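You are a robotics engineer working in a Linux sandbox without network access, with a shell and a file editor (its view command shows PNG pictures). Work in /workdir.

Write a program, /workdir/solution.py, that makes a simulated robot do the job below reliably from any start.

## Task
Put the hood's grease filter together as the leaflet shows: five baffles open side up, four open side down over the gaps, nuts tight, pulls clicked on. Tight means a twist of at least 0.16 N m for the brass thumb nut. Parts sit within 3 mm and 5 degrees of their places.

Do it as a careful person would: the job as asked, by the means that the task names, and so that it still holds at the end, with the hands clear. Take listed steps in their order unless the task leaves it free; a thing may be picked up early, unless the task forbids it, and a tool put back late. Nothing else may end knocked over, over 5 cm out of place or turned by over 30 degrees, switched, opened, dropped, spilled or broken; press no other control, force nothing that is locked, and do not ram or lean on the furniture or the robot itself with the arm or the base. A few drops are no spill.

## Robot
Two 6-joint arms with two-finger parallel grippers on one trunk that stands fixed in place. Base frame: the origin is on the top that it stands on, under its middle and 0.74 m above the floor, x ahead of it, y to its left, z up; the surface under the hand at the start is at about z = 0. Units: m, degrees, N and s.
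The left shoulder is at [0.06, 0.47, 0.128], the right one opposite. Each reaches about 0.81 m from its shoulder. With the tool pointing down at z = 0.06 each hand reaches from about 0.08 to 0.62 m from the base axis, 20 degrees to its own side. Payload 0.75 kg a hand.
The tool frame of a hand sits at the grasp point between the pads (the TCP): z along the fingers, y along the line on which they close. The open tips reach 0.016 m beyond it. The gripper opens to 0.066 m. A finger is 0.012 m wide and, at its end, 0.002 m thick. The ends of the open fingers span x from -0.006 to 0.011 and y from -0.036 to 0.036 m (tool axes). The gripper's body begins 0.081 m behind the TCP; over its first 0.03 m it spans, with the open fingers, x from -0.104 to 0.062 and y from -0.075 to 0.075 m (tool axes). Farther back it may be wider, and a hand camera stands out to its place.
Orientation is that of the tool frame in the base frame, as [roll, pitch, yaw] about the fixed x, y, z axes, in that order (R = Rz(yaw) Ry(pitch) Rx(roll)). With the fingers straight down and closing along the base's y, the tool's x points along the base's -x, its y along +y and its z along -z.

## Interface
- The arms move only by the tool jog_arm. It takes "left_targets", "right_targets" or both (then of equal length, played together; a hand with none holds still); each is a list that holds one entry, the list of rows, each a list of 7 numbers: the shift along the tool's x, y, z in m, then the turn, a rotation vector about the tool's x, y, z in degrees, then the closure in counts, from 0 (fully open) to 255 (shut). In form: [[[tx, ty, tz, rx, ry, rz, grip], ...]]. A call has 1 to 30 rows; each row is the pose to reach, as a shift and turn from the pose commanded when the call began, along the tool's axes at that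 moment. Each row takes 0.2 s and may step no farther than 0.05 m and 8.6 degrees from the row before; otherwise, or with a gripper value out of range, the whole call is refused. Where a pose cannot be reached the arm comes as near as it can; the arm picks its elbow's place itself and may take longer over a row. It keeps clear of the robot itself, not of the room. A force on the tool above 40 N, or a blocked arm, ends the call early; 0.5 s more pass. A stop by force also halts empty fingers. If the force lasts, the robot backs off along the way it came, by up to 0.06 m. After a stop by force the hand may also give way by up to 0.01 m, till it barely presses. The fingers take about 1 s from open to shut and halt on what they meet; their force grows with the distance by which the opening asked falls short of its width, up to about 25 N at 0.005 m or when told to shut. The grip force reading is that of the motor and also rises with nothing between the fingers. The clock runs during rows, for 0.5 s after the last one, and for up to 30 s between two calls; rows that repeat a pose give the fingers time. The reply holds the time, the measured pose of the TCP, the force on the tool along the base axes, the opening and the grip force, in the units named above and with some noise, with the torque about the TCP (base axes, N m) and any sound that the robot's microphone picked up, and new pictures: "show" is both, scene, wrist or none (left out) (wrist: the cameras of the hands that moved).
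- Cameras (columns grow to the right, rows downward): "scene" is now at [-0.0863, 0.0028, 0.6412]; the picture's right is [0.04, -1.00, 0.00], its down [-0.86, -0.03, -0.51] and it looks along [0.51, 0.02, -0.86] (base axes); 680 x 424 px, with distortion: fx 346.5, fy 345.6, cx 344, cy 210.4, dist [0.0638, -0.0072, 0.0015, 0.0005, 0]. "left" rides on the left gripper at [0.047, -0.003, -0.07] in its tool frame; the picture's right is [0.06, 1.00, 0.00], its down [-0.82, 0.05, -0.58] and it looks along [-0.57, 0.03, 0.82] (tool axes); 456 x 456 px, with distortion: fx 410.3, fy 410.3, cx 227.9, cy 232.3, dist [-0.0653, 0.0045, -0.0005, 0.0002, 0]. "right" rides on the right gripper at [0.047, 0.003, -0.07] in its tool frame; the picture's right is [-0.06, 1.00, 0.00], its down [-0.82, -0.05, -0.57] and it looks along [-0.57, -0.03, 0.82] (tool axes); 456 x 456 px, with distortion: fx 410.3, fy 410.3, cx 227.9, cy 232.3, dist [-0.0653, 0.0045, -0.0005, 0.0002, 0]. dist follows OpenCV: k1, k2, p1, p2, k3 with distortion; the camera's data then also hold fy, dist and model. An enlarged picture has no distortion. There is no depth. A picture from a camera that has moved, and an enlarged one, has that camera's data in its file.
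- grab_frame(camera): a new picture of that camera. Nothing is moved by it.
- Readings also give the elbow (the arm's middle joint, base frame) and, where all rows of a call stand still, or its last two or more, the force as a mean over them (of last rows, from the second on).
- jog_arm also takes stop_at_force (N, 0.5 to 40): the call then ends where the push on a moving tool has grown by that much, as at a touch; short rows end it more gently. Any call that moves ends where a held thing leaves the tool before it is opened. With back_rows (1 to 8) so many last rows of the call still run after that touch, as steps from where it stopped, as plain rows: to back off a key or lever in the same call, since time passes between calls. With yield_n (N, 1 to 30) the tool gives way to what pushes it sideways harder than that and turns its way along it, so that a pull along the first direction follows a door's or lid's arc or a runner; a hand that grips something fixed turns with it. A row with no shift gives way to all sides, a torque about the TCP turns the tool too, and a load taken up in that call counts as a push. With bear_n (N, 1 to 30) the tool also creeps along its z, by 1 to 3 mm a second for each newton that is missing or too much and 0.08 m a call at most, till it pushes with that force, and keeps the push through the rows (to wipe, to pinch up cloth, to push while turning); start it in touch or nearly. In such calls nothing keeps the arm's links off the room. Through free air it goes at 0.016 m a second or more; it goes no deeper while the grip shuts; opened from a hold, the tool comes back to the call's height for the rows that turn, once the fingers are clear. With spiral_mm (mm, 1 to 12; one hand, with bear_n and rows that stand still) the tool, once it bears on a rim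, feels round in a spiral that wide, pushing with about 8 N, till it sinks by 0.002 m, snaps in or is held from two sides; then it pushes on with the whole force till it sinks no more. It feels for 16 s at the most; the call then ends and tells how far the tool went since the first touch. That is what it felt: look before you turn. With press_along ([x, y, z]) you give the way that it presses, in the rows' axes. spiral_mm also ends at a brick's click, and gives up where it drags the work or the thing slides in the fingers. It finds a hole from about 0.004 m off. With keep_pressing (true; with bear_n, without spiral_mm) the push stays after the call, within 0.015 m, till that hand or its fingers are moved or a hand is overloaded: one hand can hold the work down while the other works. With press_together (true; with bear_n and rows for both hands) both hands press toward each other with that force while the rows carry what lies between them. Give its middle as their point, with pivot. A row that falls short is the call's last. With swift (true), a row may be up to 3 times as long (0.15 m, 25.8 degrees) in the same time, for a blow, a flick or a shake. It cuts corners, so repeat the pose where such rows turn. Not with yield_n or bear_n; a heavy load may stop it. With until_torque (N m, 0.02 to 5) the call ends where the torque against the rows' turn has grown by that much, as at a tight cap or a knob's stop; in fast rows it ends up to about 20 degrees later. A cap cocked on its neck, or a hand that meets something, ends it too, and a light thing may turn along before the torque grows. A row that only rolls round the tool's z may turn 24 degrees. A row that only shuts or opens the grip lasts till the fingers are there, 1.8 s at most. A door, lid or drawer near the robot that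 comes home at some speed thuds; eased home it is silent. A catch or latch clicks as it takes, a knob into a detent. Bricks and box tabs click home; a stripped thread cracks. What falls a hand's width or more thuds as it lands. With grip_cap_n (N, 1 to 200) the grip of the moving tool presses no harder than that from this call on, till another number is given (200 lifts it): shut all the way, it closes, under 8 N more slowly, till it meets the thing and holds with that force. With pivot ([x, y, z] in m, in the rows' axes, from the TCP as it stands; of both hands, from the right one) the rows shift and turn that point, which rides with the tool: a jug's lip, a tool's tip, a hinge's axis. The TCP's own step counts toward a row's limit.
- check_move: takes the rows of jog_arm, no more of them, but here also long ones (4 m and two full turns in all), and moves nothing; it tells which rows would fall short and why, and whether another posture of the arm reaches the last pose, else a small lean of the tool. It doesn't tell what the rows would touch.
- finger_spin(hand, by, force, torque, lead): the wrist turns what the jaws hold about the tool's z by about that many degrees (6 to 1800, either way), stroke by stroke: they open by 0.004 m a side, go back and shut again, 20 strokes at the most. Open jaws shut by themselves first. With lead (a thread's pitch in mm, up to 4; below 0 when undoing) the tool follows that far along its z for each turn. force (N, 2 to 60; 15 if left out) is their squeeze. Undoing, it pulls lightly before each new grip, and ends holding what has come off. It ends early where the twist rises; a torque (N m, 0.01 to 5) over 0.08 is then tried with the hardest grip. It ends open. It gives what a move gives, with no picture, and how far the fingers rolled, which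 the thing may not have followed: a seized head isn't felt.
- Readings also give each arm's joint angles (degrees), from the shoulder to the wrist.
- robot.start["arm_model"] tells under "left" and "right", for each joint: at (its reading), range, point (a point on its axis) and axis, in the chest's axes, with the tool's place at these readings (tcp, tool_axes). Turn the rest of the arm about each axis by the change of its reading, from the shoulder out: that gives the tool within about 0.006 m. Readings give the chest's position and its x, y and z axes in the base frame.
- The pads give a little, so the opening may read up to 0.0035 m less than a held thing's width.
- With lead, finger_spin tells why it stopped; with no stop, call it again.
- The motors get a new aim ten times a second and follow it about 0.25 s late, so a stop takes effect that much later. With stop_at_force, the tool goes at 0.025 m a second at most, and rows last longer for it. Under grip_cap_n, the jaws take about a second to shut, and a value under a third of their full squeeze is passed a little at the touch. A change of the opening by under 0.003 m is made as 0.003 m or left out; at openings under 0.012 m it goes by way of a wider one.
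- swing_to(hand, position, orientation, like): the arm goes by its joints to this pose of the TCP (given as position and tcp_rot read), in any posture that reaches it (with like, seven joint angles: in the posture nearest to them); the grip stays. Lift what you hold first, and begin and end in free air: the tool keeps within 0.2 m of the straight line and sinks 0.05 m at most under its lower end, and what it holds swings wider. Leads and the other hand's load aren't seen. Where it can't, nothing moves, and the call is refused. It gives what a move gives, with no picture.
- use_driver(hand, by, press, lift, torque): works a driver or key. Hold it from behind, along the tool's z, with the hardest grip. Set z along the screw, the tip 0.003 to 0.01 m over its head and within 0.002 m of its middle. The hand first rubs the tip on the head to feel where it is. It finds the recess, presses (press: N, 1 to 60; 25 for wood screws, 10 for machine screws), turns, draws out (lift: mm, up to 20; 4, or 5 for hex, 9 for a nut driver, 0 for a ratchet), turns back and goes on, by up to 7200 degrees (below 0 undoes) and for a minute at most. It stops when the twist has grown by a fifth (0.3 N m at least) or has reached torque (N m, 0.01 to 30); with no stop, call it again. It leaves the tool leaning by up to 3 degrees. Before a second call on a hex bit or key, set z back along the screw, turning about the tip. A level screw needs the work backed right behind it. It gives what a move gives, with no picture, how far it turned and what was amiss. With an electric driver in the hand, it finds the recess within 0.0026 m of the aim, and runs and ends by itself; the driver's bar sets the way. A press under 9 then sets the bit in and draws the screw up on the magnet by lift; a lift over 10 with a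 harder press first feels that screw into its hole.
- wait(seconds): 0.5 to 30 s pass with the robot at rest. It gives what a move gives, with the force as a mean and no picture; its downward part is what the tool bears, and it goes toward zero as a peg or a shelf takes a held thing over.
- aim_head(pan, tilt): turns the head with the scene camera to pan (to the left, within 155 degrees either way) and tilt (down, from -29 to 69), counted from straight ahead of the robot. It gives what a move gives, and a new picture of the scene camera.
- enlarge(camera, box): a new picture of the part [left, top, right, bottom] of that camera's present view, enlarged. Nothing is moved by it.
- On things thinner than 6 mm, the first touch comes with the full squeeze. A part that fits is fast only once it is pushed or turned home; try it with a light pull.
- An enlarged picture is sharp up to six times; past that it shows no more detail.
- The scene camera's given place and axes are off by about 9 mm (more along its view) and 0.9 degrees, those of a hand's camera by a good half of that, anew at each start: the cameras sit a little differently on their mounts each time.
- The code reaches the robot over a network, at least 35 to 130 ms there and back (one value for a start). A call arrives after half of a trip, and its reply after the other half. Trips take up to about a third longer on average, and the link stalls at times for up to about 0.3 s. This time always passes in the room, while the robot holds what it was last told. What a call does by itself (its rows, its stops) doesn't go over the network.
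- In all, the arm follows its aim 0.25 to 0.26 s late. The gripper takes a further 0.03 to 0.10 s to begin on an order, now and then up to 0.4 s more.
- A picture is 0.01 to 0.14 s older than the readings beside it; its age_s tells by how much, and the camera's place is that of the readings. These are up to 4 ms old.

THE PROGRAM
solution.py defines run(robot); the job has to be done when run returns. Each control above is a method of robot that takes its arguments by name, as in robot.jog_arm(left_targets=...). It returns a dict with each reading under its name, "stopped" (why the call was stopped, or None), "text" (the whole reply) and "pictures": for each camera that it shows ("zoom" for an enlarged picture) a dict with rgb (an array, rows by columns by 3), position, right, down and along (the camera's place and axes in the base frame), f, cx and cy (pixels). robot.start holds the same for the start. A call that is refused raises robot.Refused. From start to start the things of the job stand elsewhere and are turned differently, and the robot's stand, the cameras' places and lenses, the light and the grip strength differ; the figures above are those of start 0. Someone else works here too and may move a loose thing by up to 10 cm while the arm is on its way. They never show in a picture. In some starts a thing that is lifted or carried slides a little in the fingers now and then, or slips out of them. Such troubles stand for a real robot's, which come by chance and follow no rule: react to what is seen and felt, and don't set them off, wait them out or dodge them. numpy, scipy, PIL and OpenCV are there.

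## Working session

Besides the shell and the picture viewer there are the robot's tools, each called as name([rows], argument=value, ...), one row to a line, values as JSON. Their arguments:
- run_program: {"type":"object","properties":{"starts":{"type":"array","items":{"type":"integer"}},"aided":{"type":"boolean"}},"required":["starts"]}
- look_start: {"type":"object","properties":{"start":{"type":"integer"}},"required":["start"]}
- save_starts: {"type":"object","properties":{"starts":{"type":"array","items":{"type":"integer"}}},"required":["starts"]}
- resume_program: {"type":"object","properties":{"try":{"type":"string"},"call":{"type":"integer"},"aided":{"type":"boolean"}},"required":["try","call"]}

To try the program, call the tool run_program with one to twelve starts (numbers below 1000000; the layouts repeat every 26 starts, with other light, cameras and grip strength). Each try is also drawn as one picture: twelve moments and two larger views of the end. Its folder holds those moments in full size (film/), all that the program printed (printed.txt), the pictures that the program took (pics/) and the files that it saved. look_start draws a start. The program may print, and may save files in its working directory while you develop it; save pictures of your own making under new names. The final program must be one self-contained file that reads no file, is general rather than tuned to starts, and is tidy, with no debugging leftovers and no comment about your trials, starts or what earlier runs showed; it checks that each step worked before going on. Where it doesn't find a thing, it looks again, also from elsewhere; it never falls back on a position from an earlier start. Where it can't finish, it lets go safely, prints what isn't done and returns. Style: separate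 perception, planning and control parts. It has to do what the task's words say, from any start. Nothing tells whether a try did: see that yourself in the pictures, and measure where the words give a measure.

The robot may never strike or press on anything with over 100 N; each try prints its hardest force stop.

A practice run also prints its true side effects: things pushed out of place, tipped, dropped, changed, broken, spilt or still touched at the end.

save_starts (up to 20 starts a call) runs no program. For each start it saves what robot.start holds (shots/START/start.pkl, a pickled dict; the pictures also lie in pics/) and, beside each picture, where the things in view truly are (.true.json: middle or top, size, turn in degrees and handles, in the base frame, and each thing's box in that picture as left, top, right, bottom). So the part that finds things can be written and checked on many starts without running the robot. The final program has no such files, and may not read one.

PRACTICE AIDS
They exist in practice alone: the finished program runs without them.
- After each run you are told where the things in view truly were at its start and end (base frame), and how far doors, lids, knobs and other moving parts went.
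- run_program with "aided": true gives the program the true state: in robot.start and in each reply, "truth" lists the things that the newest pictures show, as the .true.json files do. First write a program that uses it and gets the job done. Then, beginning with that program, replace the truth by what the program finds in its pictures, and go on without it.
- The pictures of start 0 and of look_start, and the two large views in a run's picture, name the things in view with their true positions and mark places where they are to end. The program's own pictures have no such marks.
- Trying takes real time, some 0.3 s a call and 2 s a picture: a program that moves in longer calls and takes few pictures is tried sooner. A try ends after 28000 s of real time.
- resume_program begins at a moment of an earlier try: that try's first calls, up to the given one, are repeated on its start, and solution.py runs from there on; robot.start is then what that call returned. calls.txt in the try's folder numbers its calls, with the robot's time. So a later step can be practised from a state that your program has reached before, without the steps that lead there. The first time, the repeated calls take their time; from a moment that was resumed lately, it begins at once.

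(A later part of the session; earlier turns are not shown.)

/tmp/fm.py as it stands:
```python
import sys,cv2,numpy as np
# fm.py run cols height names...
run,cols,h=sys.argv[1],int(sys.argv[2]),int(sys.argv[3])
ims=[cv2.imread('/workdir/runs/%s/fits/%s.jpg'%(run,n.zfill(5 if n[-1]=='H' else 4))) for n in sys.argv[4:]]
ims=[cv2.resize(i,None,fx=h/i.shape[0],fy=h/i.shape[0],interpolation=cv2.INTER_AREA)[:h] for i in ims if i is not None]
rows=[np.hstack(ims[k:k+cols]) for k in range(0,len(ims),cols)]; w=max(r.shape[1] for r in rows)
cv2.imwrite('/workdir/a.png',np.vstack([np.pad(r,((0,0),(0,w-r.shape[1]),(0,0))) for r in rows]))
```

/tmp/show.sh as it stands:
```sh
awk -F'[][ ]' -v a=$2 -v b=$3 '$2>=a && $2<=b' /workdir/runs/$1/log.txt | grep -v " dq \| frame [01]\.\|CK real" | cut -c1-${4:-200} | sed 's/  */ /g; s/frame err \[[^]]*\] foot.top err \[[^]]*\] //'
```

run_program(starts=[220,218,229,230,217,209,221,225,227,231,232,212], aided=true)

```text
start 220: the program ran to its end; ended at 1298 s after 892 calls; force stops 0; side effects: none; picture: runs/040_start220/film.png
truly, at the start (base frame, m): filter frame middle [0.37, 0.07, 0.025], turned -90.0 degrees; filter baffle middle [0.33, 0.511, 0.016], turned 90.0 degrees; filter baffle middle [0.33, 0.453, 0.016], turned 90.0 degrees; filter baffle middle [0.33, 0.395, 0.016], turned -90.0 degrees; filter baffle middle [0.33, 0.337, 0.016], turned 90.0 degrees; filter baffle middle [0.33, 0.279, 0.016], turned -90.0 degrees; filter baffle middle [0.33, -0.129, 0.016], turned 90.0 degrees; filter baffle middle [0.33, -0.185, 0.016], turned -90.0 degrees; filter baffle middle [0.33, -0.241, 0.016], turned 90.0 degrees; filter baffle middle [0.33, -0.297, 0.016], turned 90.0 degrees; blue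 clamp bar middle [0.493, 0.395, 0.021], turned -90.0 degrees; blue clamp bar middle [0.493, -0.255, 0.021], turned -90.0 degrees; black pull middle [0.396, -0.349, 0.023], turned 90.0 degrees; black pull middle [0.266, -0.469, 0.014], turned -161.0 degrees; brass thumb nut middle [0.306, -0.511, 0.007], turned -143.0 degrees; brass thumb nut middle [0.156, -0.368, 0.007], turned -98.0 degrees
truly, at the end (base frame, m): filter frame middle [0.331, 0.055, 0.025], turned -90.0 degrees; filter baffle middle [0.331, 0.078, 0.017], turned 91.0 degrees; filter baffle middle [0.332, -0.042, 0.011], turned -90.0 degrees; filter baffle middle [0.331, 0.102, 0.011], turned -90.0 degrees; filter baffle middle [0.331, 0.126, 0.017], turned 90.0 degrees; filter baffle middle [0.332, 0.054, 0.011], turned -90.0 degrees; filter baffle middle [0.331, -0.018, 0.017], turned 90.0 degrees; filter baffle middle [0.332, 0.006, 0.011], turned -90.0 degrees; filter baffle middle [0.331, 0.03, 0.017], turned 90.0 degrees; filter baffle middle [0.331, 0.15, 0.011], turned 90.0 degrees; blue clamp bar middle [0.451, 0.055, 0.031], turned -89.0 degrees; blue clamp bar middle [0.211, 0.054, 0.031], turned -89.0 degrees; black pull middle [0.332, -0.08, 0.042], turned 122.0 degrees; black pull middle [0.33, 0.19, 0.042], turned 26.0 degrees; brass thumb nut middle [0.452, -0.045, 0.04], turned -102.0 degrees; brass thumb nut middle [0.211, 0.154, 0.04], turned 123.0 degrees
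The grease filter is put together.

start 218: the program ran to its end; ended at 1386 s after 937 calls; force stops 1, the hardest at 50 N; side effects: none; picture: runs/040_start218/film.png
truly, at the start (base frame, m): filter frame middle [0.37, 0.07, 0.025], turned -90.0 degrees; filter baffle middle [0.33, 0.511, 0.016], turned 90.0 degrees; filter baffle middle [0.33, 0.453, 0.016], turned 90.0 degrees; filter baffle middle [0.33, 0.395, 0.016], turned -90.0 degrees; filter baffle middle [0.33, 0.337, 0.016], turned 90.0 degrees; filter baffle middle [0.33, 0.279, 0.016], turned -90.0 degrees; filter baffle middle [0.33, -0.129, 0.016], turned 90.0 degrees; filter baffle middle [0.16, -0.218, 0.007], turned 179.0 degrees; filter baffle middle [0.33, -0.241, 0.016], turned 90.0 degrees; filter baffle middle [0.33, -0.297, 0.016], turned 90.0 degrees; blue clamp bar middle [0.493, 0.395, 0.021], turned -90.0 degrees; blue clamp bar middle [0.493, -0.255, 0.021], turned -90.0 degrees; black pull middle [0.396, -0.349, 0.023], turned 90.0 degrees; black pull middle [0.195, -0.351, 0.012], turned 90.0 degrees; brass thumb nut middle [0.437, -0.512, 0.007], turned -163.0 degrees; brass thumb nut middle [0.297, -0.436, 0.007], turned -47.0 degrees
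truly, at the end (base frame, m): filter frame middle [0.329, 0.056, 0.025], turned -89.0 degrees; filter baffle middle [0.329, 0.127, 0.017], turned 91.0 degrees; filter baffle middle [0.332, -0.04, 0.011], turned -89.0 degrees; filter baffle middle [0.329, 0.103, 0.011], turned -89.0 degrees; filter baffle middle [0.33, 0.079, 0.017], turned 91.0 degrees; filter baffle middle [0.327, 0.151, 0.011], turned -89.0 degrees; filter baffle middle [0.331, -0.016, 0.017], turned 91.0 degrees; filter baffle middle [0.33, 0.007, 0.011], turned 91.0 degrees; filter baffle middle [0.329, 0.031, 0.017], turned 91.0 degrees; filter baffle middle [0.33, 0.055, 0.011], turned -89.0 degrees; blue clamp bar middle [0.45, 0.058, 0.031], turned -89.0 degrees; blue clamp bar middle [0.209, 0.053, 0.031], turned -89.0 degrees; black pull middle [0.333, -0.079, 0.042], turned 121.0 degrees; black pull middle [0.326, 0.191, 0.042], turned -25.0 degrees; brass thumb nut middle [0.207, 0.153, 0.04], turned -50.0 degrees; brass thumb nut middle [0.452, -0.042, 0.04], turned -19.0 degrees
Trying again: the pull isn't where it was.
Trying again: the right arm stopped: stopped in row 3 (right hand): the force on the tool passed its limit at 50 N (the readings are from after the stop); the commanded pose is now the measured one.
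The grease filter is put together.

start 229: the program ran to its end; ended at 1349 s after 920 calls; force stops 0; side effects: none; picture: runs/040_start229/film.png
truly, at the start (base frame, m): filter frame middle [0.371, 0.078, 0.025], turned -90.0 degrees; filter baffle middle [0.33, 0.511, 0.016], turned 90.0 degrees; filter baffle middle [0.33, 0.453, 0.016], turned 90.0 degrees; filter baffle middle [0.33, 0.395, 0.016], turned -90.0 degrees; filter baffle middle [0.33, 0.337, 0.016], turned 90.0 degrees; filter baffle middle [0.585, 0.416, 0.007], turned -172.0 degrees; filter baffle middle [0.325, -0.115, 0.016], turned 90.0 degrees; filter baffle middle [0.325, -0.171, 0.016], turned -90.0 degrees; filter baffle middle [0.325, -0.227, 0.016], turned 90.0 degrees; filter baffle middle [0.325, -0.283, 0.016], turned 90.0 degrees; blue clamp bar middle [0.493, 0.395, 0.021], turned -90.0 degrees; blue clamp bar middle [0.488, -0.241, 0.021], turned -90.0 degrees; black pull middle [0.391, -0.335, 0.023], turned 90.0 degrees; black pull middle [0.212, -0.434, 0.014], turned 166.0 degrees; brass thumb nut middle [0.248, -0.449, 0.007], turned -87.0 degrees; brass thumb nut middle [0.261, -0.508, 0.007], turned 34.0 degrees
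truly, at the end (base frame, m): filter frame middle [0.334, 0.068, 0.025], turned -87.0 degrees; filter baffle middle [0.33, 0.14, 0.017], turned 93.0 degrees; filter baffle middle [0.335, 0.045, 0.017], turned 93.0 degrees; filter baffle middle [0.335, 0.068, 0.011], turned -87.0 degrees; filter baffle middle [0.334, 0.092, 0.017], turned 93.0 degrees; filter baffle middle [0.337, 0.02, 0.011], turned 93.0 degrees; filter baffle middle [0.33, 0.164, 0.011], turned -87.0 degrees; filter baffle middle [0.34, -0.027, 0.011], turned 93.0 degrees; filter baffle middle [0.337, -0.003, 0.017], turned 93.0 degrees; filter baffle middle [0.332, 0.116, 0.011], turned -87.0 degrees; blue clamp bar middle [0.455, 0.074, 0.031], turned 93.0 degrees; blue clamp bar middle [0.215, 0.062, 0.031], turned -87.0 degrees; black pull middle [0.341, -0.066, 0.042], turned 139.0 degrees; black pull middle [0.327, 0.203, 0.042], turned 71.0 degrees; brass thumb nut middle [0.209, 0.162, 0.04], turned -166.0 degrees; brass thumb nut middle [0.459, -0.025, 0.04], turned 85.0 degrees
The grease filter is put together.

start 230: the program ran to its end; ended at 1052 s after 663 calls; force stops 0; side effects: none; picture: runs/040_start230/film.png
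truly, at the start (base frame, m): filter frame middle [0.375, -0.125, 0.025], turned -89.0 degrees; filter baffle middle [0.33, 0.311, 0.016], turned 90.0 degrees; filter baffle middle [0.33, 0.253, 0.016], turned 90.0 degrees; filter baffle middle [0.608, 0.239, 0.007], turned 21.0 degrees; filter baffle middle [0.33, 0.137, 0.016], turned 90.0 degrees; filter baffle middle [0.33, 0.079, 0.016], turned -90.0 degrees; filter baffle middle [0.33, -0.329, 0.016], turned 90.0 degrees; filter baffle middle [0.33, -0.385, 0.016], turned -90.0 degrees; filter baffle middle [0.33, -0.441, 0.016], turned 90.0 degrees; filter baffle middle [0.33, -0.497, 0.016], turned 90.0 degrees; blue clamp bar middle [0.493, 0.195, 0.021], turned -90.0 degrees; blue clamp bar middle [0.493, -0.455, 0.021], turned -90.0 degrees; black pull middle [0.396, -0.549, 0.023], turned 90.0 degrees; black pull middle [0.445, -0.665, 0.014], turned 173.0 degrees; brass thumb nut middle [0.274, -0.583, 0.016], turned -170.0 degrees; brass thumb nut middle [0.15, -0.613, 0.007], turned 31.0 degrees
truly, at the end (base frame, m): filter baffle middle [0.608, 0.239, 0.007], turned 21.0 degrees; blue clamp bar middle [0.493, 0.195, 0.021], turned -90.0 degrees; brass thumb nut middle [0.336, -0.684, 0.007], turned 23.0 degrees
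Trying again: the baffle isn't where it was.
Trying again: no baffle is to be seen that can be taken and brought to its seat.
Trying again: no baffle is to be seen that can be taken and brought to its seat.
Trying again: the baffle isn't where it was.
Trying again: no baffle is to be seen that can be taken and brought to its seat.
Trying again: no baffle is to be seen that can be taken and brought to its seat.
Trying again: no baffle is to be seen that can be taken and brought to its seat.
Trying again: no baffle is to be seen that can be taken and brought to its seat.
Trying again: no baffle is to be seen that can be taken and brought to its seat.
Trying again: no baffle is to be seen that can be taken and brought to its seat.
Trying again: no baffle is to be seen that can be taken and brought to its seat.
Trying again: the baffle isn't where it was.
Not done: upper baffle, clamp bar, clamp bar, thumb nut, thumb nut, thumb nut, thumb nut, pull, pull.

start 217: the program ran to its end; ended at 1301 s after 885 calls; force stops 0; side effects: none; picture: runs/040_start217/film.png
truly, at the start (base frame, m): filter frame middle [0.37, -0.13, 0.025], turned -90.0 degrees; filter baffle middle [0.33, 0.311, 0.016], turned 90.0 degrees; filter baffle middle [0.33, 0.253, 0.016], turned 90.0 degrees; filter baffle middle [0.388, 0.438, 0.007], turned -74.0 degrees; filter baffle middle [0.33, 0.137, 0.016], turned 90.0 degrees; filter baffle middle [0.33, 0.079, 0.016], turned -90.0 degrees; filter baffle middle [0.33, -0.329, 0.016], turned 90.0 degrees; filter baffle middle [0.33, -0.385, 0.016], turned -90.0 degrees; filter baffle middle [0.33, -0.441, 0.016], turned 90.0 degrees; filter baffle middle [0.33, -0.497, 0.016], turned 90.0 degrees; blue clamp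 bar middle [0.493, 0.195, 0.021], turned -90.0 degrees; blue clamp bar middle [0.493, -0.455, 0.021], turned -90.0 degrees; black pull middle [0.396, -0.549, 0.023], turned 90.0 degrees; black pull middle [0.583, -0.656, 0.014], turned 51.0 degrees; brass thumb nut middle [0.068, -0.316, 0.007], turned -50.0 degrees; brass thumb nut middle [0.393, -0.651, 0.007], turned -87.0 degrees
truly, at the end (base frame, m): filter frame middle [0.326, -0.155, 0.025], turned -91.0 degrees; filter baffle middle [0.327, -0.179, 0.017], turned 89.0 degrees; filter baffle middle [0.326, -0.203, 0.011], turned -91.0 degrees; filter baffle middle [0.328, -0.059, 0.011], turned 89.0 degrees; filter baffle middle [0.326, -0.251, 0.011], turned -91.0 degrees; filter baffle middle [0.326, -0.156, 0.011], turned 89.0 degrees; filter baffle middle [0.328, -0.083, 0.017], turned 89.0 degrees; filter baffle middle [0.326, -0.107, 0.011], turned -91.0 degrees; filter baffle middle [0.328, -0.131, 0.017], turned 89.0 degrees; filter baffle middle [0.326, -0.227, 0.017], turned 89.0 degrees; blue clamp bar middle [0.207, -0.154, 0.031], turned -91.0 degrees; blue clamp bar middle [0.446, -0.156, 0.031], turned -90.0 degrees; black pull middle [0.325, -0.29, 0.042], turned 133.0 degrees; black pull middle [0.328, -0.02, 0.042], turned 127.0 degrees; brass thumb nut middle [0.207, -0.054, 0.04], turned -74.0 degrees; brass thumb nut middle [0.205, -0.254, 0.04], turned -31.0 degrees
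Trying again: the baffle isn't where it was.
Trying again: the right arm stopped: stopped in row 6 (right hand): the held thing left the tool; the commanded pose is now the measured one.
The grease filter is put together.

start 209: the program ran to its end; ended at 1544 s after 982 calls; force stops 0; side effects: none; picture: runs/040_start209/film.png
truly, at the start (base frame, m): filter frame middle [0.37, -0.13, 0.025], turned -90.0 degrees; filter baffle middle [0.33, 0.311, 0.016], turned 90.0 degrees; filter baffle middle [0.33, 0.253, 0.016], turned 90.0 degrees; filter baffle middle [0.33, 0.195, 0.016], turned -90.0 degrees; filter baffle middle [0.33, 0.137, 0.016], turned 90.0 degrees; filter baffle middle [0.33, 0.079, 0.016], turned -90.0 degrees; filter baffle middle [0.33, -0.329, 0.016], turned 90.0 degrees; filter baffle middle [0.33, -0.385, 0.016], turned -90.0 degrees; filter baffle middle [0.33, -0.441, 0.016], turned 90.0 degrees; filter baffle middle [0.33, -0.497, 0.016], turned 90.0 degrees; blue clamp bar middle [0.493, 0.195, 0.021], turned -90.0 degrees; blue clamp bar middle [0.493, -0.455, 0.021], turned -90.0 degrees; black pull middle [0.396, -0.549, 0.023], turned 90.0 degrees; black pull middle [0.288, -0.654, 0.014], turned 52.0 degrees; brass thumb nut middle [0.209, -0.563, 0.011], turned 142.0 degrees; brass thumb nut middle [0.134, -0.307, 0.007], turned -162.0 degrees
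truly, at the end (base frame, m): filter frame middle [0.33, -0.151, 0.025], turned -89.0 degrees; filter baffle middle [0.33, -0.199, 0.011], turned -89.0 degrees; filter baffle middle [0.331, -0.151, 0.011], turned -90.0 degrees; filter baffle middle [0.33, -0.079, 0.017], turned 90.0 degrees; filter baffle middle [0.331, -0.247, 0.011], turned -89.0 degrees; filter baffle middle [0.328, -0.055, 0.011], turned -89.0 degrees; filter baffle middle [0.33, -0.126, 0.017], turned 91.0 degrees; filter baffle middle [0.33, -0.103, 0.011], turned -90.0 degrees; filter baffle middle [0.33, -0.175, 0.017], turned 91.0 degrees; filter baffle middle [0.33, -0.223, 0.017], turned 90.0 degrees; blue clamp bar middle [0.209, -0.152, 0.031], turned -90.0 degrees; blue clamp bar middle [0.45, -0.15, 0.031], turned -89.0 degrees; black pull middle [0.331, -0.286, 0.042], turned 135.0 degrees; black pull middle [0.328, -0.016, 0.042], turned 159.0 degrees; brass thumb nut middle [0.448, -0.05, 0.04], turned -34.0 degrees; brass thumb nut middle [0.208, -0.053, 0.04], turned -131.0 degrees
Trying again: the baffle isn't where it was.
Trying again: no baffle is to be seen that can be taken and brought to its seat.
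Trying again: no baffle is to be seen that can be taken and brought to its seat.
The grease filter is put together.

start 221: the program ran to its end; ended at 1297 s after 847 calls; force stops 0; side effects: none; picture: runs/040_start221/film.png
truly, at the start (base frame, m): filter frame middle [0.373, -0.018, 0.025], turned -91.0 degrees; filter baffle middle [0.33, 0.411, 0.016], turned 90.0 degrees; filter baffle middle [0.33, 0.353, 0.016], turned 90.0 degrees; filter baffle middle [0.33, 0.295, 0.016], turned -90.0 degrees; filter baffle middle [0.33, 0.237, 0.016], turned 90.0 degrees; filter baffle middle [0.33, 0.179, 0.016], turned -90.0 degrees; filter baffle middle [0.33, -0.229, 0.016], turned 90.0 degrees; filter baffle middle [0.33, -0.285, 0.016], turned -90.0 degrees; filter baffle middle [0.33, -0.341, 0.016], turned 90.0 degrees; filter baffle middle [0.33, -0.397, 0.016], turned 90.0 degrees; blue clamp bar middle [0.493, 0.295, 0.021], turned -90.0 degrees; blue clamp bar middle [0.493, -0.355, 0.021], turned -90.0 degrees; black pull middle [0.396, -0.449, 0.023], turned 90.0 degrees; black pull middle [0.393, -0.49, 0.023], turned -87.0 degrees; brass thumb nut middle [0.201, -0.544, 0.007], turned -176.0 degrees; brass thumb nut middle [0.064, -0.292, 0.007], turned -1.0 degrees
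truly, at the end (base frame, m): filter frame middle [0.351, -0.004, 0.025], turned -91.0 degrees; filter baffle middle [0.35, -0.1, 0.011], turned -91.0 degrees; filter baffle middle [0.352, 0.02, 0.017], turned 89.0 degrees; filter baffle middle [0.351, -0.004, 0.011], turned -90.0 degrees; filter baffle middle [0.352, 0.067, 0.017], turned 89.0 degrees; filter baffle middle [0.351, 0.044, 0.011], turned -91.0 degrees; filter baffle middle [0.351, -0.076, 0.017], turned 89.0 degrees; filter baffle middle [0.351, -0.052, 0.011], turned -90.0 degrees; filter baffle middle [0.351, -0.028, 0.017], turned 89.0 degrees; filter baffle middle [0.352, 0.091, 0.011], turned -91.0 degrees; blue clamp bar middle [0.231, -0.004, 0.031], turned -91.0 degrees; blue clamp bar middle [0.472, -0.004, 0.031], turned -91.0 degrees; black pull middle [0.352, 0.131, 0.042], turned -163.0 degrees; black pull middle [0.35, -0.139, 0.042], turned -36.0 degrees; brass thumb nut middle [0.232, 0.097, 0.04], turned 101.0 degrees; brass thumb nut middle [0.472, 0.095, 0.04], turned 177.0 degrees
The grease filter is put together.

start 225: the program ran to its end; ended at 1369 s after 932 calls; force stops 1, the hardest at 40 N; side effects: none; picture: runs/040_start225/film.png
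truly, at the start (base frame, m): filter frame middle [0.37, 0.07, 0.025], turned -90.0 degrees; filter baffle middle [0.33, 0.511, 0.016], turned 90.0 degrees; filter baffle middle [0.33, 0.453, 0.016], turned 90.0 degrees; filter baffle middle [0.33, 0.395, 0.016], turned -90.0 degrees; filter baffle middle [0.33, 0.337, 0.016], turned 90.0 degrees; filter baffle middle [0.33, 0.279, 0.016], turned -90.0 degrees; filter baffle middle [0.33, -0.129, 0.016], turned 90.0 degrees; filter baffle middle [0.33, -0.185, 0.016], turned -90.0 degrees; filter baffle middle [0.33, -0.241, 0.016], turned 90.0 degrees; filter baffle middle [0.33, -0.297, 0.016], turned 90.0 degrees; blue clamp bar middle [0.493, 0.395, 0.021], turned -90.0 degrees; blue clamp bar middle [0.493, -0.255, 0.021], turned -90.0 degrees; black pull middle [0.396, -0.349, 0.023], turned 90.0 degrees; black pull middle [0.303, -0.373, 0.023], turned -90.0 degrees; brass thumb nut middle [0.101, -0.074, 0.007], turned -67.0 degrees; brass thumb nut middle [0.046, -0.284, 0.007], turned 121.0 degrees
truly, at the end (base frame, m): filter frame middle [0.329, 0.058, 0.025], turned -89.0 degrees; filter baffle middle [0.329, 0.082, 0.017], turned 91.0 degrees; filter baffle middle [0.33, 0.034, 0.017], turned 91.0 degrees; filter baffle middle [0.328, 0.058, 0.011], turned -89.0 degrees; filter baffle middle [0.328, 0.13, 0.017], turned 91.0 degrees; filter baffle middle [0.329, 0.105, 0.011], turned -89.0 degrees; filter baffle middle [0.33, -0.014, 0.017], turned 91.0 degrees; filter baffle middle [0.332, -0.038, 0.011], turned 91.0 degrees; filter baffle middle [0.328, 0.153, 0.011], turned 91.0 degrees; filter baffle middle [0.329, 0.01, 0.011], turned -89.0 degrees; blue clamp bar middle [0.45, 0.059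, 0.031], turned -89.0 degrees; blue clamp bar middle [0.208, 0.056, 0.031], turned -89.0 degrees; black pull middle [0.326, 0.193, 0.042], turned -90.0 degrees; black pull middle [0.331, -0.077, 0.042], turned -62.0 degrees; brass thumb nut middle [0.447, 0.16, 0.04], turned 150.0 degrees; brass thumb nut middle [0.207, 0.155, 0.04], turned -1.0 degrees
Trying again: the right arm stopped: stopped in row 6 (right hand): the held thing left the tool; the commanded pose is now the measured one.
The grease filter is put together.

start 227: the program ran to its end; ended at 1456 s after 949 calls; force stops 0; side effects: none; picture: runs/040_start227/film.png
truly, at the start (base frame, m): filter frame middle [0.37, 0.07, 0.025], turned -90.0 degrees; filter baffle middle [0.33, 0.511, 0.016], turned 90.0 degrees; filter baffle middle [0.33, 0.453, 0.016], turned 90.0 degrees; filter baffle middle [0.33, 0.395, 0.016], turned -90.0 degrees; filter baffle middle [0.33, 0.337, 0.016], turned 90.0 degrees; filter baffle middle [0.33, 0.279, 0.016], turned -90.0 degrees; filter baffle middle [0.33, -0.129, 0.016], turned 90.0 degrees; filter baffle middle [0.33, -0.185, 0.016], turned -90.0 degrees; filter baffle middle [0.33, -0.241, 0.016], turned 90.0 degrees; filter baffle middle [0.33, -0.297, 0.016], turned 90.0 degrees; blue clamp bar middle [0.493, 0.395, 0.021], turned -90.0 degrees; blue clamp bar middle [0.493, -0.255, 0.021], turned -90.0 degrees; black pull middle [0.396, -0.349, 0.023], turned 90.0 degrees; black pull middle [0.453, -0.48, 0.014], turned 67.0 degrees; brass thumb nut middle [0.066, -0.156, 0.007], turned 77.0 degrees; brass thumb nut middle [0.662, -0.251, 0.007], turned 161.0 degrees
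truly, at the end (base frame, m): filter frame middle [0.334, 0.046, 0.025], turned -90.0 degrees; filter baffle middle [0.334, 0.022, 0.017], turned 90.0 degrees; filter baffle middle [0.335, 0.119, 0.017], turned 90.0 degrees; filter baffle middle [0.335, -0.002, 0.011], turned -90.0 degrees; filter baffle middle [0.335, 0.071, 0.017], turned 90.0 degrees; filter baffle middle [0.335, 0.046, 0.011], turned -90.0 degrees; filter baffle middle [0.335, 0.142, 0.011], turned -90.0 degrees; filter baffle middle [0.333, -0.05, 0.011], turned -90.0 degrees; filter baffle middle [0.334, -0.025, 0.017], turned 90.0 degrees; filter baffle middle [0.334, 0.094, 0.011], turned -90.0 degrees; blue clamp bar middle [0.455, 0.045, 0.031], turned -90.0 degrees; blue clamp bar middle [0.215, 0.046, 0.031], turned -90.0 degrees; black pull middle [0.334, 0.181, 0.042], turned -101.0 degrees; black pull middle [0.333, -0.089, 0.042], turned 130.0 degrees; brass thumb nut middle [0.213, -0.053, 0.04], turned 129.0 degrees; brass thumb nut middle [0.214, 0.147, 0.04], turned -99.0 degrees
Trying again: the left arm stopped: stopped in row 5 (left hand): the held thing left the tool; the commanded pose is now the measured one.
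Trying again: the right arm stopped: stopped in row 1 (right hand): the held thing left the tool; the commanded pose is now the measured one.
Trying again: the thumb nut isn't tight on its bar.
The grease filter is put together.

start 231: the program ran to its end; ended at 1571 s after 760 calls; force stops 0; side effects: none; picture: runs/040_start231/film.png
truly, at the start (base frame, m): filter frame middle [0.325, 0.007, 0.025], turned -89.0 degrees; filter baffle middle [0.28, 0.461, 0.016], turned 90.0 degrees; filter baffle middle [0.28, 0.403, 0.016], turned 90.0 degrees; filter baffle middle [0.28, 0.345, 0.016], turned -90.0 degrees; filter baffle middle [0.28, 0.287, 0.016], turned 90.0 degrees; filter baffle middle [0.28, 0.229, 0.016], turned -90.0 degrees; filter baffle middle [0.28, -0.179, 0.016], turned 90.0 degrees; filter baffle middle [0.28, -0.235, 0.016], turned -90.0 degrees; filter baffle middle [0.28, -0.291, 0.016], turned 90.0 degrees; filter baffle middle [0.28, -0.347, 0.016], turned 90.0 degrees; blue clamp bar middle [0.443, 0.345, 0.021], turned -90.0 degrees; blue clamp bar middle [0.443, -0.305, 0.021], turned -90.0 degrees; black pull middle [0.346, -0.399, 0.023], turned 90.0 degrees; black pull middle [0.516, -0.357, 0.014], turned -55.0 degrees; brass thumb nut middle [0.357, -0.551, 0.007], turned -165.0 degrees; brass thumb nut middle [0.468, -0.559, 0.007], turned -97.0 degrees
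truly, at the end (base frame, m): filter frame middle [0.325, 0.007, 0.025], turned -89.0 degrees; filter baffle middle [0.327, -0.088, 0.011], turned -89.0 degrees; filter baffle middle [0.324, 0.078, 0.017], turned 91.0 degrees; filter baffle middle [0.325, 0.055, 0.011], turned -89.0 degrees; filter baffle middle [0.325, 0.031, 0.017], turned 91.0 degrees; filter baffle middle [0.325, 0.007, 0.011], turned -89.0 degrees; filter baffle middle [0.279, -0.148, 0.023], turned -90.0 degrees; filter baffle middle [0.326, -0.04, 0.011], turned -89.0 degrees; filter baffle middle [0.326, -0.016, 0.017], turned 91.0 degrees; filter baffle middle [0.324, 0.103, 0.011], turned 91.0 degrees; blue clamp bar middle [0.443, 0.345, 0.021], turned -90.0 degrees; blue clamp bar middle [0.443, -0.305, 0.021], turned -90.0 degrees; black pull middle [0.346, -0.399, 0.023], turned 90.0 degrees; black pull middle [0.516, -0.357, 0.014], turned -55.0 degrees; brass thumb nut middle [0.357, -0.551, 0.007], turned -165.0 degrees; brass thumb nut middle [0.468, -0.559, 0.007], turned -97.0 degrees
Trying again: the right arm stopped: stopped in row 6 (right hand): the held thing left the tool; the commanded pose is now the measured one.
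Trying again: the baffle isn't where it was.
Trying again: the baffle isn't where it was.
Trying again: no baffle is to be seen that can be taken and brought to its seat.
Trying again: the baffle isn't where it was.
Trying again: no baffle is to be seen that can be taken and brought to its seat.
Trying again: the baffle isn't where it was.
Trying again: the baffle isn't where it was.
Trying again: no baffle is to be seen that can be taken and brought to its seat.
Trying again: no baffle is to be seen that can be taken and brought to its seat.
Trying again: the baffle isn't where it was.
Not done: upper baffle, clamp bar, clamp bar, thumb nut, thumb nut, thumb nut, thumb nut, pull, pull.

start 232: the program ran to its end; ended at 1282 s after 881 calls; force stops 0; side effects: none; picture: runs/040_start232/film.png
truly, at the start (base frame, m): filter frame middle [0.37, 0.02, 0.025], turned -90.0 degrees; filter baffle middle [0.33, 0.461, 0.016], turned 90.0 degrees; filter baffle middle [0.33, 0.403, 0.016], turned 90.0 degrees; filter baffle middle [0.33, 0.345, 0.016], turned -90.0 degrees; filter baffle middle [0.33, 0.287, 0.016], turned 90.0 degrees; filter baffle middle [0.33, 0.229, 0.016], turned -90.0 degrees; filter baffle middle [0.33, -0.179, 0.016], turned 90.0 degrees; filter baffle middle [0.33, -0.235, 0.016], turned -90.0 degrees; filter baffle middle [0.33, -0.291, 0.016], turned 90.0 degrees; filter baffle middle [0.33, -0.347, 0.016], turned 90.0 degrees; blue clamp bar middle [0.493, 0.345, 0.021], turned -90.0 degrees; blue clamp bar middle [0.493, -0.305, 0.021], turned -90.0 degrees; black pull middle [0.396, -0.399, 0.023], turned 90.0 degrees; black pull middle [0.58, -0.232, 0.014], turned 164.0 degrees; brass thumb nut middle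 [0.182, -0.471, 0.007], turned 59.0 degrees; brass thumb nut middle [0.296, -0.448, 0.016], turned 7.0 degrees
truly, at the end (base frame, m): filter frame middle [0.35, 0.009, 0.025], turned -89.0 degrees; filter baffle middle [0.351, -0.039, 0.011], turned -90.0 degrees; filter baffle middle [0.349, 0.034, 0.017], turned 91.0 degrees; filter baffle middle [0.349, 0.058, 0.011], turned -89.0 degrees; filter baffle middle [0.35, 0.081, 0.017], turned 91.0 degrees; filter baffle middle [0.351, 0.01, 0.011], turned -89.0 degrees; filter baffle middle [0.35, -0.015, 0.017], turned 90.0 degrees; filter baffle middle [0.352, -0.086, 0.011], turned -89.0 degrees; filter baffle middle [0.35, 0.105, 0.011], turned 91.0 degrees; filter baffle middle [0.351, -0.063, 0.017], turned 90.0 degrees; blue clamp bar middle [0.23, 0.007, 0.031], turned -90.0 degrees; blue clamp bar middle [0.471, 0.011, 0.031], turned -89.0 degrees; black pull middle [0.352, -0.126, 0.042], turned 122.0 degrees; black pull middle [0.349, 0.144, 0.042], turned -166.0 degrees; brass thumb nut middle [0.229, 0.108, 0.04], turned -15.0 degrees; brass thumb nut middle [0.469, 0.111, 0.04], turned -163.0 degrees
The grease filter is put together.

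start 212: the program ran to its end; ended at 1661 s after 1124 calls; force stops 0; side effects: none; picture: runs/040_start212/film.png
truly, at the start (base frame, m): filter frame middle [0.33, -0.036, 0.025], turned -88.0 degrees; filter baffle middle [0.28, 0.411, 0.016], turned 90.0 degrees; filter baffle middle [0.28, 0.353, 0.016], turned 90.0 degrees; filter baffle middle [0.28, 0.295, 0.016], turned -90.0 degrees; filter baffle middle [0.28, 0.237, 0.016], turned 90.0 degrees; filter baffle middle [0.28, 0.179, 0.016], turned -90.0 degrees; filter baffle middle [0.28, -0.229, 0.016], turned 90.0 degrees; filter baffle middle [0.28, -0.285, 0.016], turned -90.0 degrees; filter baffle middle [0.28, -0.341, 0.016], turned 90.0 degrees; filter baffle middle [0.28, -0.397, 0.016], turned 90.0 degrees; blue clamp bar middle [0.443, 0.295, 0.021], turned -90.0 degrees; blue clamp bar middle [0.443, -0.355, 0.021], turned -90.0 degrees; black pull middle [0.346, -0.449, 0.023], turned 90.0 degrees; black pull middle [0.518, -0.315, 0.014], turned 8.0 degrees; brass thumb nut middle [0.24, -0.57, 0.007], turned -103.0 degrees; brass thumb nut middle [0.384, -0.6, 0.007], turned 169.0 degrees
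truly, at the end (base frame, m): filter frame middle [0.327, -0.039, 0.025], turned -88.0 degrees; filter baffle middle [0.331, -0.134, 0.011], turned -88.0 degrees; filter baffle middle [0.33, -0.087, 0.011], turned -88.0 degrees; filter baffle middle [0.326, 0.01, 0.011], turned -88.0 degrees; filter baffle middle [0.325, 0.033, 0.017], turned 92.0 degrees; filter baffle middle [0.323, 0.057, 0.011], turned 92.0 degrees; filter baffle middle [0.326, -0.014, 0.017], turned 92.0 degrees; filter baffle middle [0.328, -0.038, 0.011], turned -88.0 degrees; filter baffle middle [0.33, -0.111, 0.017], turned 92.0 degrees; filter baffle middle [0.329, -0.063, 0.017], turned 92.0 degrees; blue clamp bar middle [0.207, -0.043, 0.031], turned -88.0 degrees; blue clamp bar middle [0.448, -0.034, 0.031], turned -88.0 degrees; black pull middle [0.332, -0.174, 0.042], turned 139.0 degrees; black pull middle [0.322, 0.096, 0.042], turned 48.0 degrees; brass thumb nut middle [0.203, 0.057, 0.04], turned -101.0 degrees; brass thumb nut middle [0.211, -0.143, 0.04], turned -117.0 degrees
Trying again: the pull doesn't go into its seat.
Trying again: the pull doesn't go into its seat.
The grease filter is put together.
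```

```bash
cd /workdir; grep -h "END real" runs/040_*/log.txt | tr '\n' ' '; echo; grep "SETBACK\|PICK\|ok . baffle" runs/040_start230/log.txt | awk -F'[][ ]' '$2>=270' | grep -B1 "SETBACK" | cut -c1-150 | head -60; grep "thing baffle" runs/040_start230/log.txt | cut -c1-100
```

```text
[982 1544s] END real 3032 ['416628'] [] [1124 1661s] END real 3463 ['346268'] [] [885 1300s] END real 2669 ['362404'] [] [937 1386s] END real 2760 ['327968'] [] [892 1298s] END real 2710 ['388492'] [] [847 1297s] END real 2590 ['358828'] [] [932 1369s] END real 2731 ['329928'] [] [949 1456s] END real 2927 ['379680'] [] [920 1349s] END real 2706 ['356636'] [] [663 1052s] END real 2308 ['433636'] [1, 2, 4, 2] [760 1571s] END real 3231 ['444208'] [1, 2, 4, 2] [881 1282s] END real 2568 ['399240'] [] 
[405 577s]     ok w baffle 0.74/p0.81 ext 37 u 1.3 [-2.  -1.1  3.1 -0.  -0.5 -0. ] of 0.74/12 (#0)
[405 577s] SETBACK no baffle is to be seen that can be taken and brought to its seat
[414 586s]     ok H baffle 0.76/p0.98 ext 63 u 3.5 [-18.4  -5.2   8.6  17.4   0.4  -3.5] of 0.42/-9 0.42/-7 0.26/-13 0.74/12 0.33/-14 0.44/-3 0.43/-2 
[414 586s] SETBACK no baffle is to be seen that can be taken and brought to its seat
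--
[454 639s] PICK upper baffle play 14 [ 0. 72.] left (609 242 7.1 yaw -68.8 tilt 0.0) grip [-26.   0.  13.   0.  -0.  -0.] 0.6s
[456 653s] SETBACK the baffle isn't where it was
[469 660s]     ok H baffle 0.78/p0.75 ext 66 u 3.0 [-0.3  3.2 -2.5 20.9 -0.1  0. ] of 0.47/5 0.45/1 0.35/-5 0.39/-4 0.48/8 0.73/19 0.31/-19 0.40/-11 0
[469 660s] SETBACK no baffle is to be seen that can be taken and brought to its seat
[535 799s]     ok w baffle 0.45/p0.85 ext 67 u 2.1 [-14.1  13.6   1.7  -0.    0.8  -0.1] of 0.30/-17 0.45/1 0.37/-13 0.39/-11 0.14/-15 0.42/0 0.15/-14
[535 799s] SETBACK no baffle is to be seen that can be taken and brought to its seat
[544 813s]     ok H baffle 0.82/p0.98 ext 87 u 3.4 [-18.3   4.9  -8.1  17.   -0.4   3.6] of 0.35/-5 0.36/-2 0.25/-15 0.82/30 0.35/-13 0.43/-3 0.43/-2 
[544 813s] SETBACK no baffle is to be seen that can be taken and brought to its seat
[595 927s]     ok w baffle 0.55/p0.73 ext 45 u 2.2 [ 4.6  3.7  4.5 -7.3 -4.3 -4.1] of 0.00/-12 0.00/-12 0.51/-3 0.00/-18 0.55/4 0.51/2 0.39/-0 0.43/1 
[595 927s] SETBACK no baffle is to be seen that can be taken and brought to its seat
[614 940s]     ok H baffle 0.83/p1.00 ext 85 u 2.6 [  0.1   1.6  -6.8 -15.3  -1.8  -1.5] of 0.46/8 0.41/2 0.40/2 0.51/9 0.42/-2 0.71/13 0.83/33 0.83/3
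[614 940s] SETBACK no baffle is to be seen that can be taken and brought to its seat
[623 972s]     ok H baffle 0.80/p0.92 ext 58 u 3.2 [ -0.3   7.2  11.9 -16.7  -1.9  -2.4] of 0.50/3 0.51/5 0.46/2 0.50/8 0.59/14 0.52/5 0.80/17 0.68/5 
[623 972s] SETBACK no baffle is to be seen that can be taken and brought to its seat
[637 984s]     ok H baffle 0.85/p0.93 ext 89 u 3.4 [ -1.3   7.7  11.6 -16.6  -0.6  -3.7] of 0.48/9 0.48/8 0.41/-0 0.50/8 0.57/13 0.50/4 0.85/34 0.78/1
[637 984s] SETBACK no baffle is to be seen that can be taken and brought to its seat
--
[659 1008s] PICK upper baffle play 14 [ 0. 72.] left (111 652 54.0 yaw 70.5 tilt 48.9) grip [  1.4   1.5  23.9  -6.9 -20.   -1.2] 0.4s
[661 1049s] SETBACK the baffle isn't where it was
[79 137s]   thing baffle (329 258 16.1 yaw 0.4 tilt 180.0)
[79 137s]   thing baffle (329 141 16.1 yaw 0.4 tilt 180.0)
[79 137s]   thing baffle (328 316 16.1 yaw 0.4 tilt 180.0)
[79 137s]   thing baffle (331 -326 16.1 yaw 0.4 tilt 180.0)
[79 137s]   thing baffle (332 -438 16.1 yaw 0.4 tilt 180.0)
[79 137s]   thing baffle (332 -494 16.0 yaw 0.4 tilt 180.0)
[79 137s]   thing baffle (332 -382 16.0 yaw 0.4 tilt 0.0)
[79 137s]   thing baffle (28 -725 10.8 yaw 2.9 tilt 45.6)
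[79 137s]   thing baffle (605 244 7.0 yaw -68.7 tilt 0.0)
```

```bash
cd /workdir; grep -n "SETBACK\|PICK\|MOVE\|STOPPED" runs/040_start231/log.txt | tail -32 | cut -c1-170
```

```text
372:[170 268s] PICK lower baffle play 14 [  0. -96.] left (277 463 16.6 yaw -179.7 tilt 179.0) grip [ 11.  -0. -13.  -0. 180.   0.] 4.4s
386:[178 282s] MOVE pass left (300 -3 166.4 yaw -177.9 tilt 85.8) held [ 11.3  -0.1 -14.7  -0.1 178.4  -0.1] then [19.  0. 13.  0. -0.  0.] 0.6s
405:[191 306s] MOVE seat right (326 -87 10.9 yaw 1.1 tilt 0.0) held [18.9 -0.2 13.1  0.   0.2 -0.4] 0.5s
450:[206 325s] PICK lower baffle play 14 [ 0. 96.] right (282 -345 16.1 yaw -179.7 tilt 180.0) grip [ 11.   0. -13.  -0. 180.   0.] 1.7s
466:[215 337s] MOVE pass right (312 68 195.7 yaw -166.8 tilt 78.9) held [  11.9   -0.2  -12.    -0.3 -179.9   -0.3] then [19.  0. 13.  0. -0.  0.] 0.5s
485:[229 365s] MOVE seat left (322 105 11.0 yaw -178.9 tilt 0.0) held [19.6 -0.2 12.8  0.1 -0.5  0. ] 0.5s
542:[249 391s] PICK upper baffle play 14 [ 0. 72.] left (278 406 16.3 yaw -179.6 tilt 180.0) grip [ -4.   0. -13.   0. 180.   0.] 1.9s
555:[258 407s] MOVE seat left (323 81 17.0 yaw -178.9 tilt 180.0) held [  -4.9   -0.1  -12.     0.4 -179.4   -0.1] 0.4s
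612:[277 426s] PICK upper baffle play 14 [  0. -24.] right (281 -289 16.2 yaw -179.7 tilt 180.0) grip [ -4.  -0. -13.  -0. 180.   0.] 1.7s
625:[286 444s] MOVE seat right (325 -15 17.0 yaw -178.9 tilt 180.0) held [  -3.7   -0.2  -12.3    0.  -179.7   -0.1] 0.5s
664:[299 458s] PICK upper baffle play 14 [ 0. 24.] left (278 289 16.0 yaw -179.7 tilt 180.0) grip [ -4.   0. -13.   0. 180.   0.] 0.8s
677:[309 477s] MOVE seat left (324 33 17.0 yaw -178.9 tilt 180.0) held [  -3.6   -0.1  -13.2    0.2 -179.5    0.1] 0.4s
716:[322 490s] PICK upper baffle play 14 [  0. -72.] right (281 -177 16.0 yaw -179.7 tilt 180.0) grip [ -4.   0. -13.   0. 180.   0.] 0.6s
724:[331 509s] STOPPED jog_arm stopped in row 6 (right hand): the held thing left the tool; the commanded pose is now the measured one
726:[331 509s] SETBACK the right arm stopped: stopped in row 6 (right hand): the held thing left the tool; the commanded pose is now the measured one
959:[400 650s] PICK upper baffle play 14 [  0. -72.] left (229 690 15.5 yaw 1.0 tilt 22.6) grip [34. -0. 13.  0. -0.  0.] 0.6s
962:[402 680s] SETBACK the baffle isn't where it was
970:[408 688s] PICK upper baffle play 14 [  0. -72.] left (72 643 57.0 yaw -102.2 tilt 53.2) grip [-5.  -0.   9.3 -0.  30.   0. ] 1.1s
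973:[411 697s] SETBACK the baffle isn't where it was
1028:[434 710s] SETBACK no baffle is to be seen that can be taken and brought to its seat
1213:[482 856s] PICK upper baffle play 14 [  0. -72.] left (130 690 15.6 yaw 179.9 tilt 21.8) grip [-58.3  -1.5  13.4   7.  -10.    0.6] 0.6s
1216:[484 890s] SETBACK the baffle isn't where it was
1289:[508 900s] SETBACK no baffle is to be seen that can be taken and brought to its seat
1312:[517 946s] PICK upper baffle play 14 [  0. -72.] left (-21 695 7.0 yaw 179.9 tilt 180.0) grip [ -84.9   -1.5   -9.2    2.5 -149.8    9.2] 0.5s
1315:[519 962s] SETBACK the baffle isn't where it was
1482:[566 1051s] PICK upper baffle play 14 [  0. -72.] right (115 -606 15.2 yaw 173.4 tilt 5.3) grip [-28.6   0.   23.9  -0.  -20.    0. ] 0.8s
1487:[569 1086s] PICK upper baffle play 14 [  0. -72.] right (116 -603 14.0 yaw -8.7 tilt 3.3) grip [ 43.6   0.   23.9  31.3  -0.  177.3] 0.4s
1490:[571 1087s] SETBACK the baffle isn't where it was
1754:[634 1256s] SETBACK no baffle is to be seen that can be taken and brought to its seat
1899:[691 1357s] SETBACK no baffle is to be seen that can be taken and brought to its seat
2134:[756 1532s] PICK upper baffle play 14 [  0. -72.] left (231 684 24.6 yaw 0.5 tilt 30.7) grip [-26.    1.5  12.9  -7.   -0.    0. ] 0.6s
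2137:[758 1566s] SETBACK the baffle isn't where it was
```

```bash
cd /workdir; sh /tmp/show.sh 040_start230 60 79 140 | grep -v cands | grep -B1 -A1 "ok H baffle" | tail -22; grep "PICK\|SETBACK" runs/040_start230/log.txt | head -22 | cut -c1-150;  sh /tmp/show.sh 040_start230 452 457 200| grep -v cands; python3 /tmp/fm.py 040_start230 3 420 456 454H 414H 469H 544H 614H
```

```text
[61 109s] try baffle (-3 -746 7.0 yaw 0.0 tilt 0.0)
[61 109s] ok H baffle 0.82/p0.98 ext 87 u 3.9 [32.9 4. -5. 17.6 -0.3 3.8] of 0.43/-6 0.42/-4 0.26/-14 0.82/28 0.42/-18 0.46/-12 0.42
[63 113s] try baffle (-59 637 43.0 yaw 88.0 tilt 18.9)
--
[73 131s] try baffle (607 243 7.0 yaw -68.8 tilt 0.0)
[73 131s] ok H baffle 0.84/p0.80 ext 107 u 0.1 [-0. -0.1 0. -0. -0. 0. ] of 0.83/49 0.84/49 0.72/28 0.72/28 (#1)
[75 137s] try thumb nut (339 -679 6.5 yaw 0.0 tilt 0.0)
[92 162s] PICK lower baffle play 14 [  0. -48.] right (331 -382 16.0 yaw 0.3 tilt 0.0) grip [19.  0. 13. -0. -0. -0.] 6.7s
[131 207s] PICK lower baffle play 14 [ 0. 96.] left (606 243 7.1 yaw 111.2 tilt 0.0) grip [19. -0. 13.  0. -0.  0.] 1.7s
[134 218s] SETBACK the baffle isn't where it was
[154 224s] PICK lower baffle play 14 [ 0. 96.] left (331 80 16.1 yaw 0.3 tilt 0.0) grip [49.  0. 13. -0. -0.  0.] 2.9s
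[180 295s] PICK lower baffle play 14 [ 0. 48.] left (330 313 16.1 yaw -179.7 tilt 180.0) grip [ 11.   0. -13.   0. 180.   0.] 4.2s
[221 354s] PICK lower baffle play 14 [0. 0.] left (331 254 16.3 yaw -179.7 tilt 180.0) grip [ 11.   0. -13.   0. 180.  -0.] 1.3s
[284 434s] PICK lower baffle play 14 [  0. -96.] left (331 138 16.1 yaw -179.7 tilt 180.0) grip [ -4.   0. -13.   0. 180.   0.] 1.6s
[323 492s] PICK upper baffle play 14 [  0. -24.] right (333 -441 16.2 yaw -179.8 tilt 180.0) grip [-19.   0. -13.  -0. 180.   0.] 1.1s
[348 519s] PICK upper baffle play 14 [ 0. 24.] right (333 -497 16.1 yaw -179.8 tilt 180.0) grip [-19.   0. -13.  -0. 180.   0.] 0.8s
[382 554s] PICK upper baffle play 14 [  0. -72.] right (332 -329 16.1 yaw -179.8 tilt 180.0) grip [-19.   0. -13.   0. 180.   0.] 1.2s
[405 577s] SETBACK no baffle is to be seen that can be taken and brought to its seat
[414 586s] SETBACK no baffle is to be seen that can be taken and brought to its seat
[454 639s] PICK upper baffle play 14 [ 0. 72.] left (609 242 7.1 yaw -68.8 tilt 0.0) grip [-26.   0.  13.   0.  -0.  -0.] 0.6s
[456 653s] SETBACK the baffle isn't where it was
[469 660s] SETBACK no baffle is to be seen that can be taken and brought to its seat
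[535 799s] SETBACK no baffle is to be seen that can be taken and brought to its seat
[544 813s] SETBACK no baffle is to be seen that can be taken and brought to its seat
[595 927s] SETBACK no baffle is to be seen that can be taken and brought to its seat
[614 940s] SETBACK no baffle is to be seen that can be taken and brought to its seat
[623 972s] SETBACK no baffle is to be seen that can be taken and brought to its seat
[637 984s] SETBACK no baffle is to be seen that can be taken and brought to its seat
[659 1008s] PICK upper baffle play 14 [ 0. 72.] left (111 652 54.0 yaw 70.5 tilt 48.9) grip [  1.4   1.5  23.9  -6.9 -20.   -1.2] 0.4s
[452 639s] try baffle (423 27 7.0 yaw 0.0 tilt 0.0)
[452 639s] NO H baffle 0.25/p0.24 ext 102 u 0.4 [ 5.1 1.1 0. -0. -0. -0.4] of 0.21/-23 0.25/-13 0.19/-27 0.19/-24 0.19/-18 0.20/-22 (#1)
[453 639s] try baffle (606 241 7.0 yaw -68.0 tilt 0.0)
[453 639s] NO H baffle 0.83/p0.80 ext 106 u 0.6 [-0.1 2.8 0.2 0. 0. -0.8] of 0.83/48 0.82/47 0.72/29 0.72/30 (#0)
[454 639s] try baffle (606 241 7.0 yaw -68.0 tilt 0.0)
[454 639s] ok H baffle 0.83/p0.78 ext 107 u 0.6 [-0. 2.9 0.1 0. 0. -0.8] of 0.82/46 0.83/48 0.71/29 0.72/30 (#1)
[454 639s] PICK upper baffle play 14 [ 0. 72.] left (609 242 7.1 yaw -68.8 tilt 0.0) grip [-26. 0. 13. 0. -0. -0.] 0.6s
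[456 653s] try baffle (609 242 7.1 yaw -68.8 tilt 0.0)
[456 653s] NO w baffle 0.79/p0.53 ext 40 u 1.2 [-0.4 -0.1 1.7 -0.2 -0. 0.1] of 0.52/12 0.52/12 0.78/14 0.79/15 (#3)
[456 653s] SETBACK the baffle isn't where it was
[457 655s] slid l 157 [-0.8 -0.5 -3.3 -1.5 -4.1 -0.1] [ 4. -2. -2.]
```

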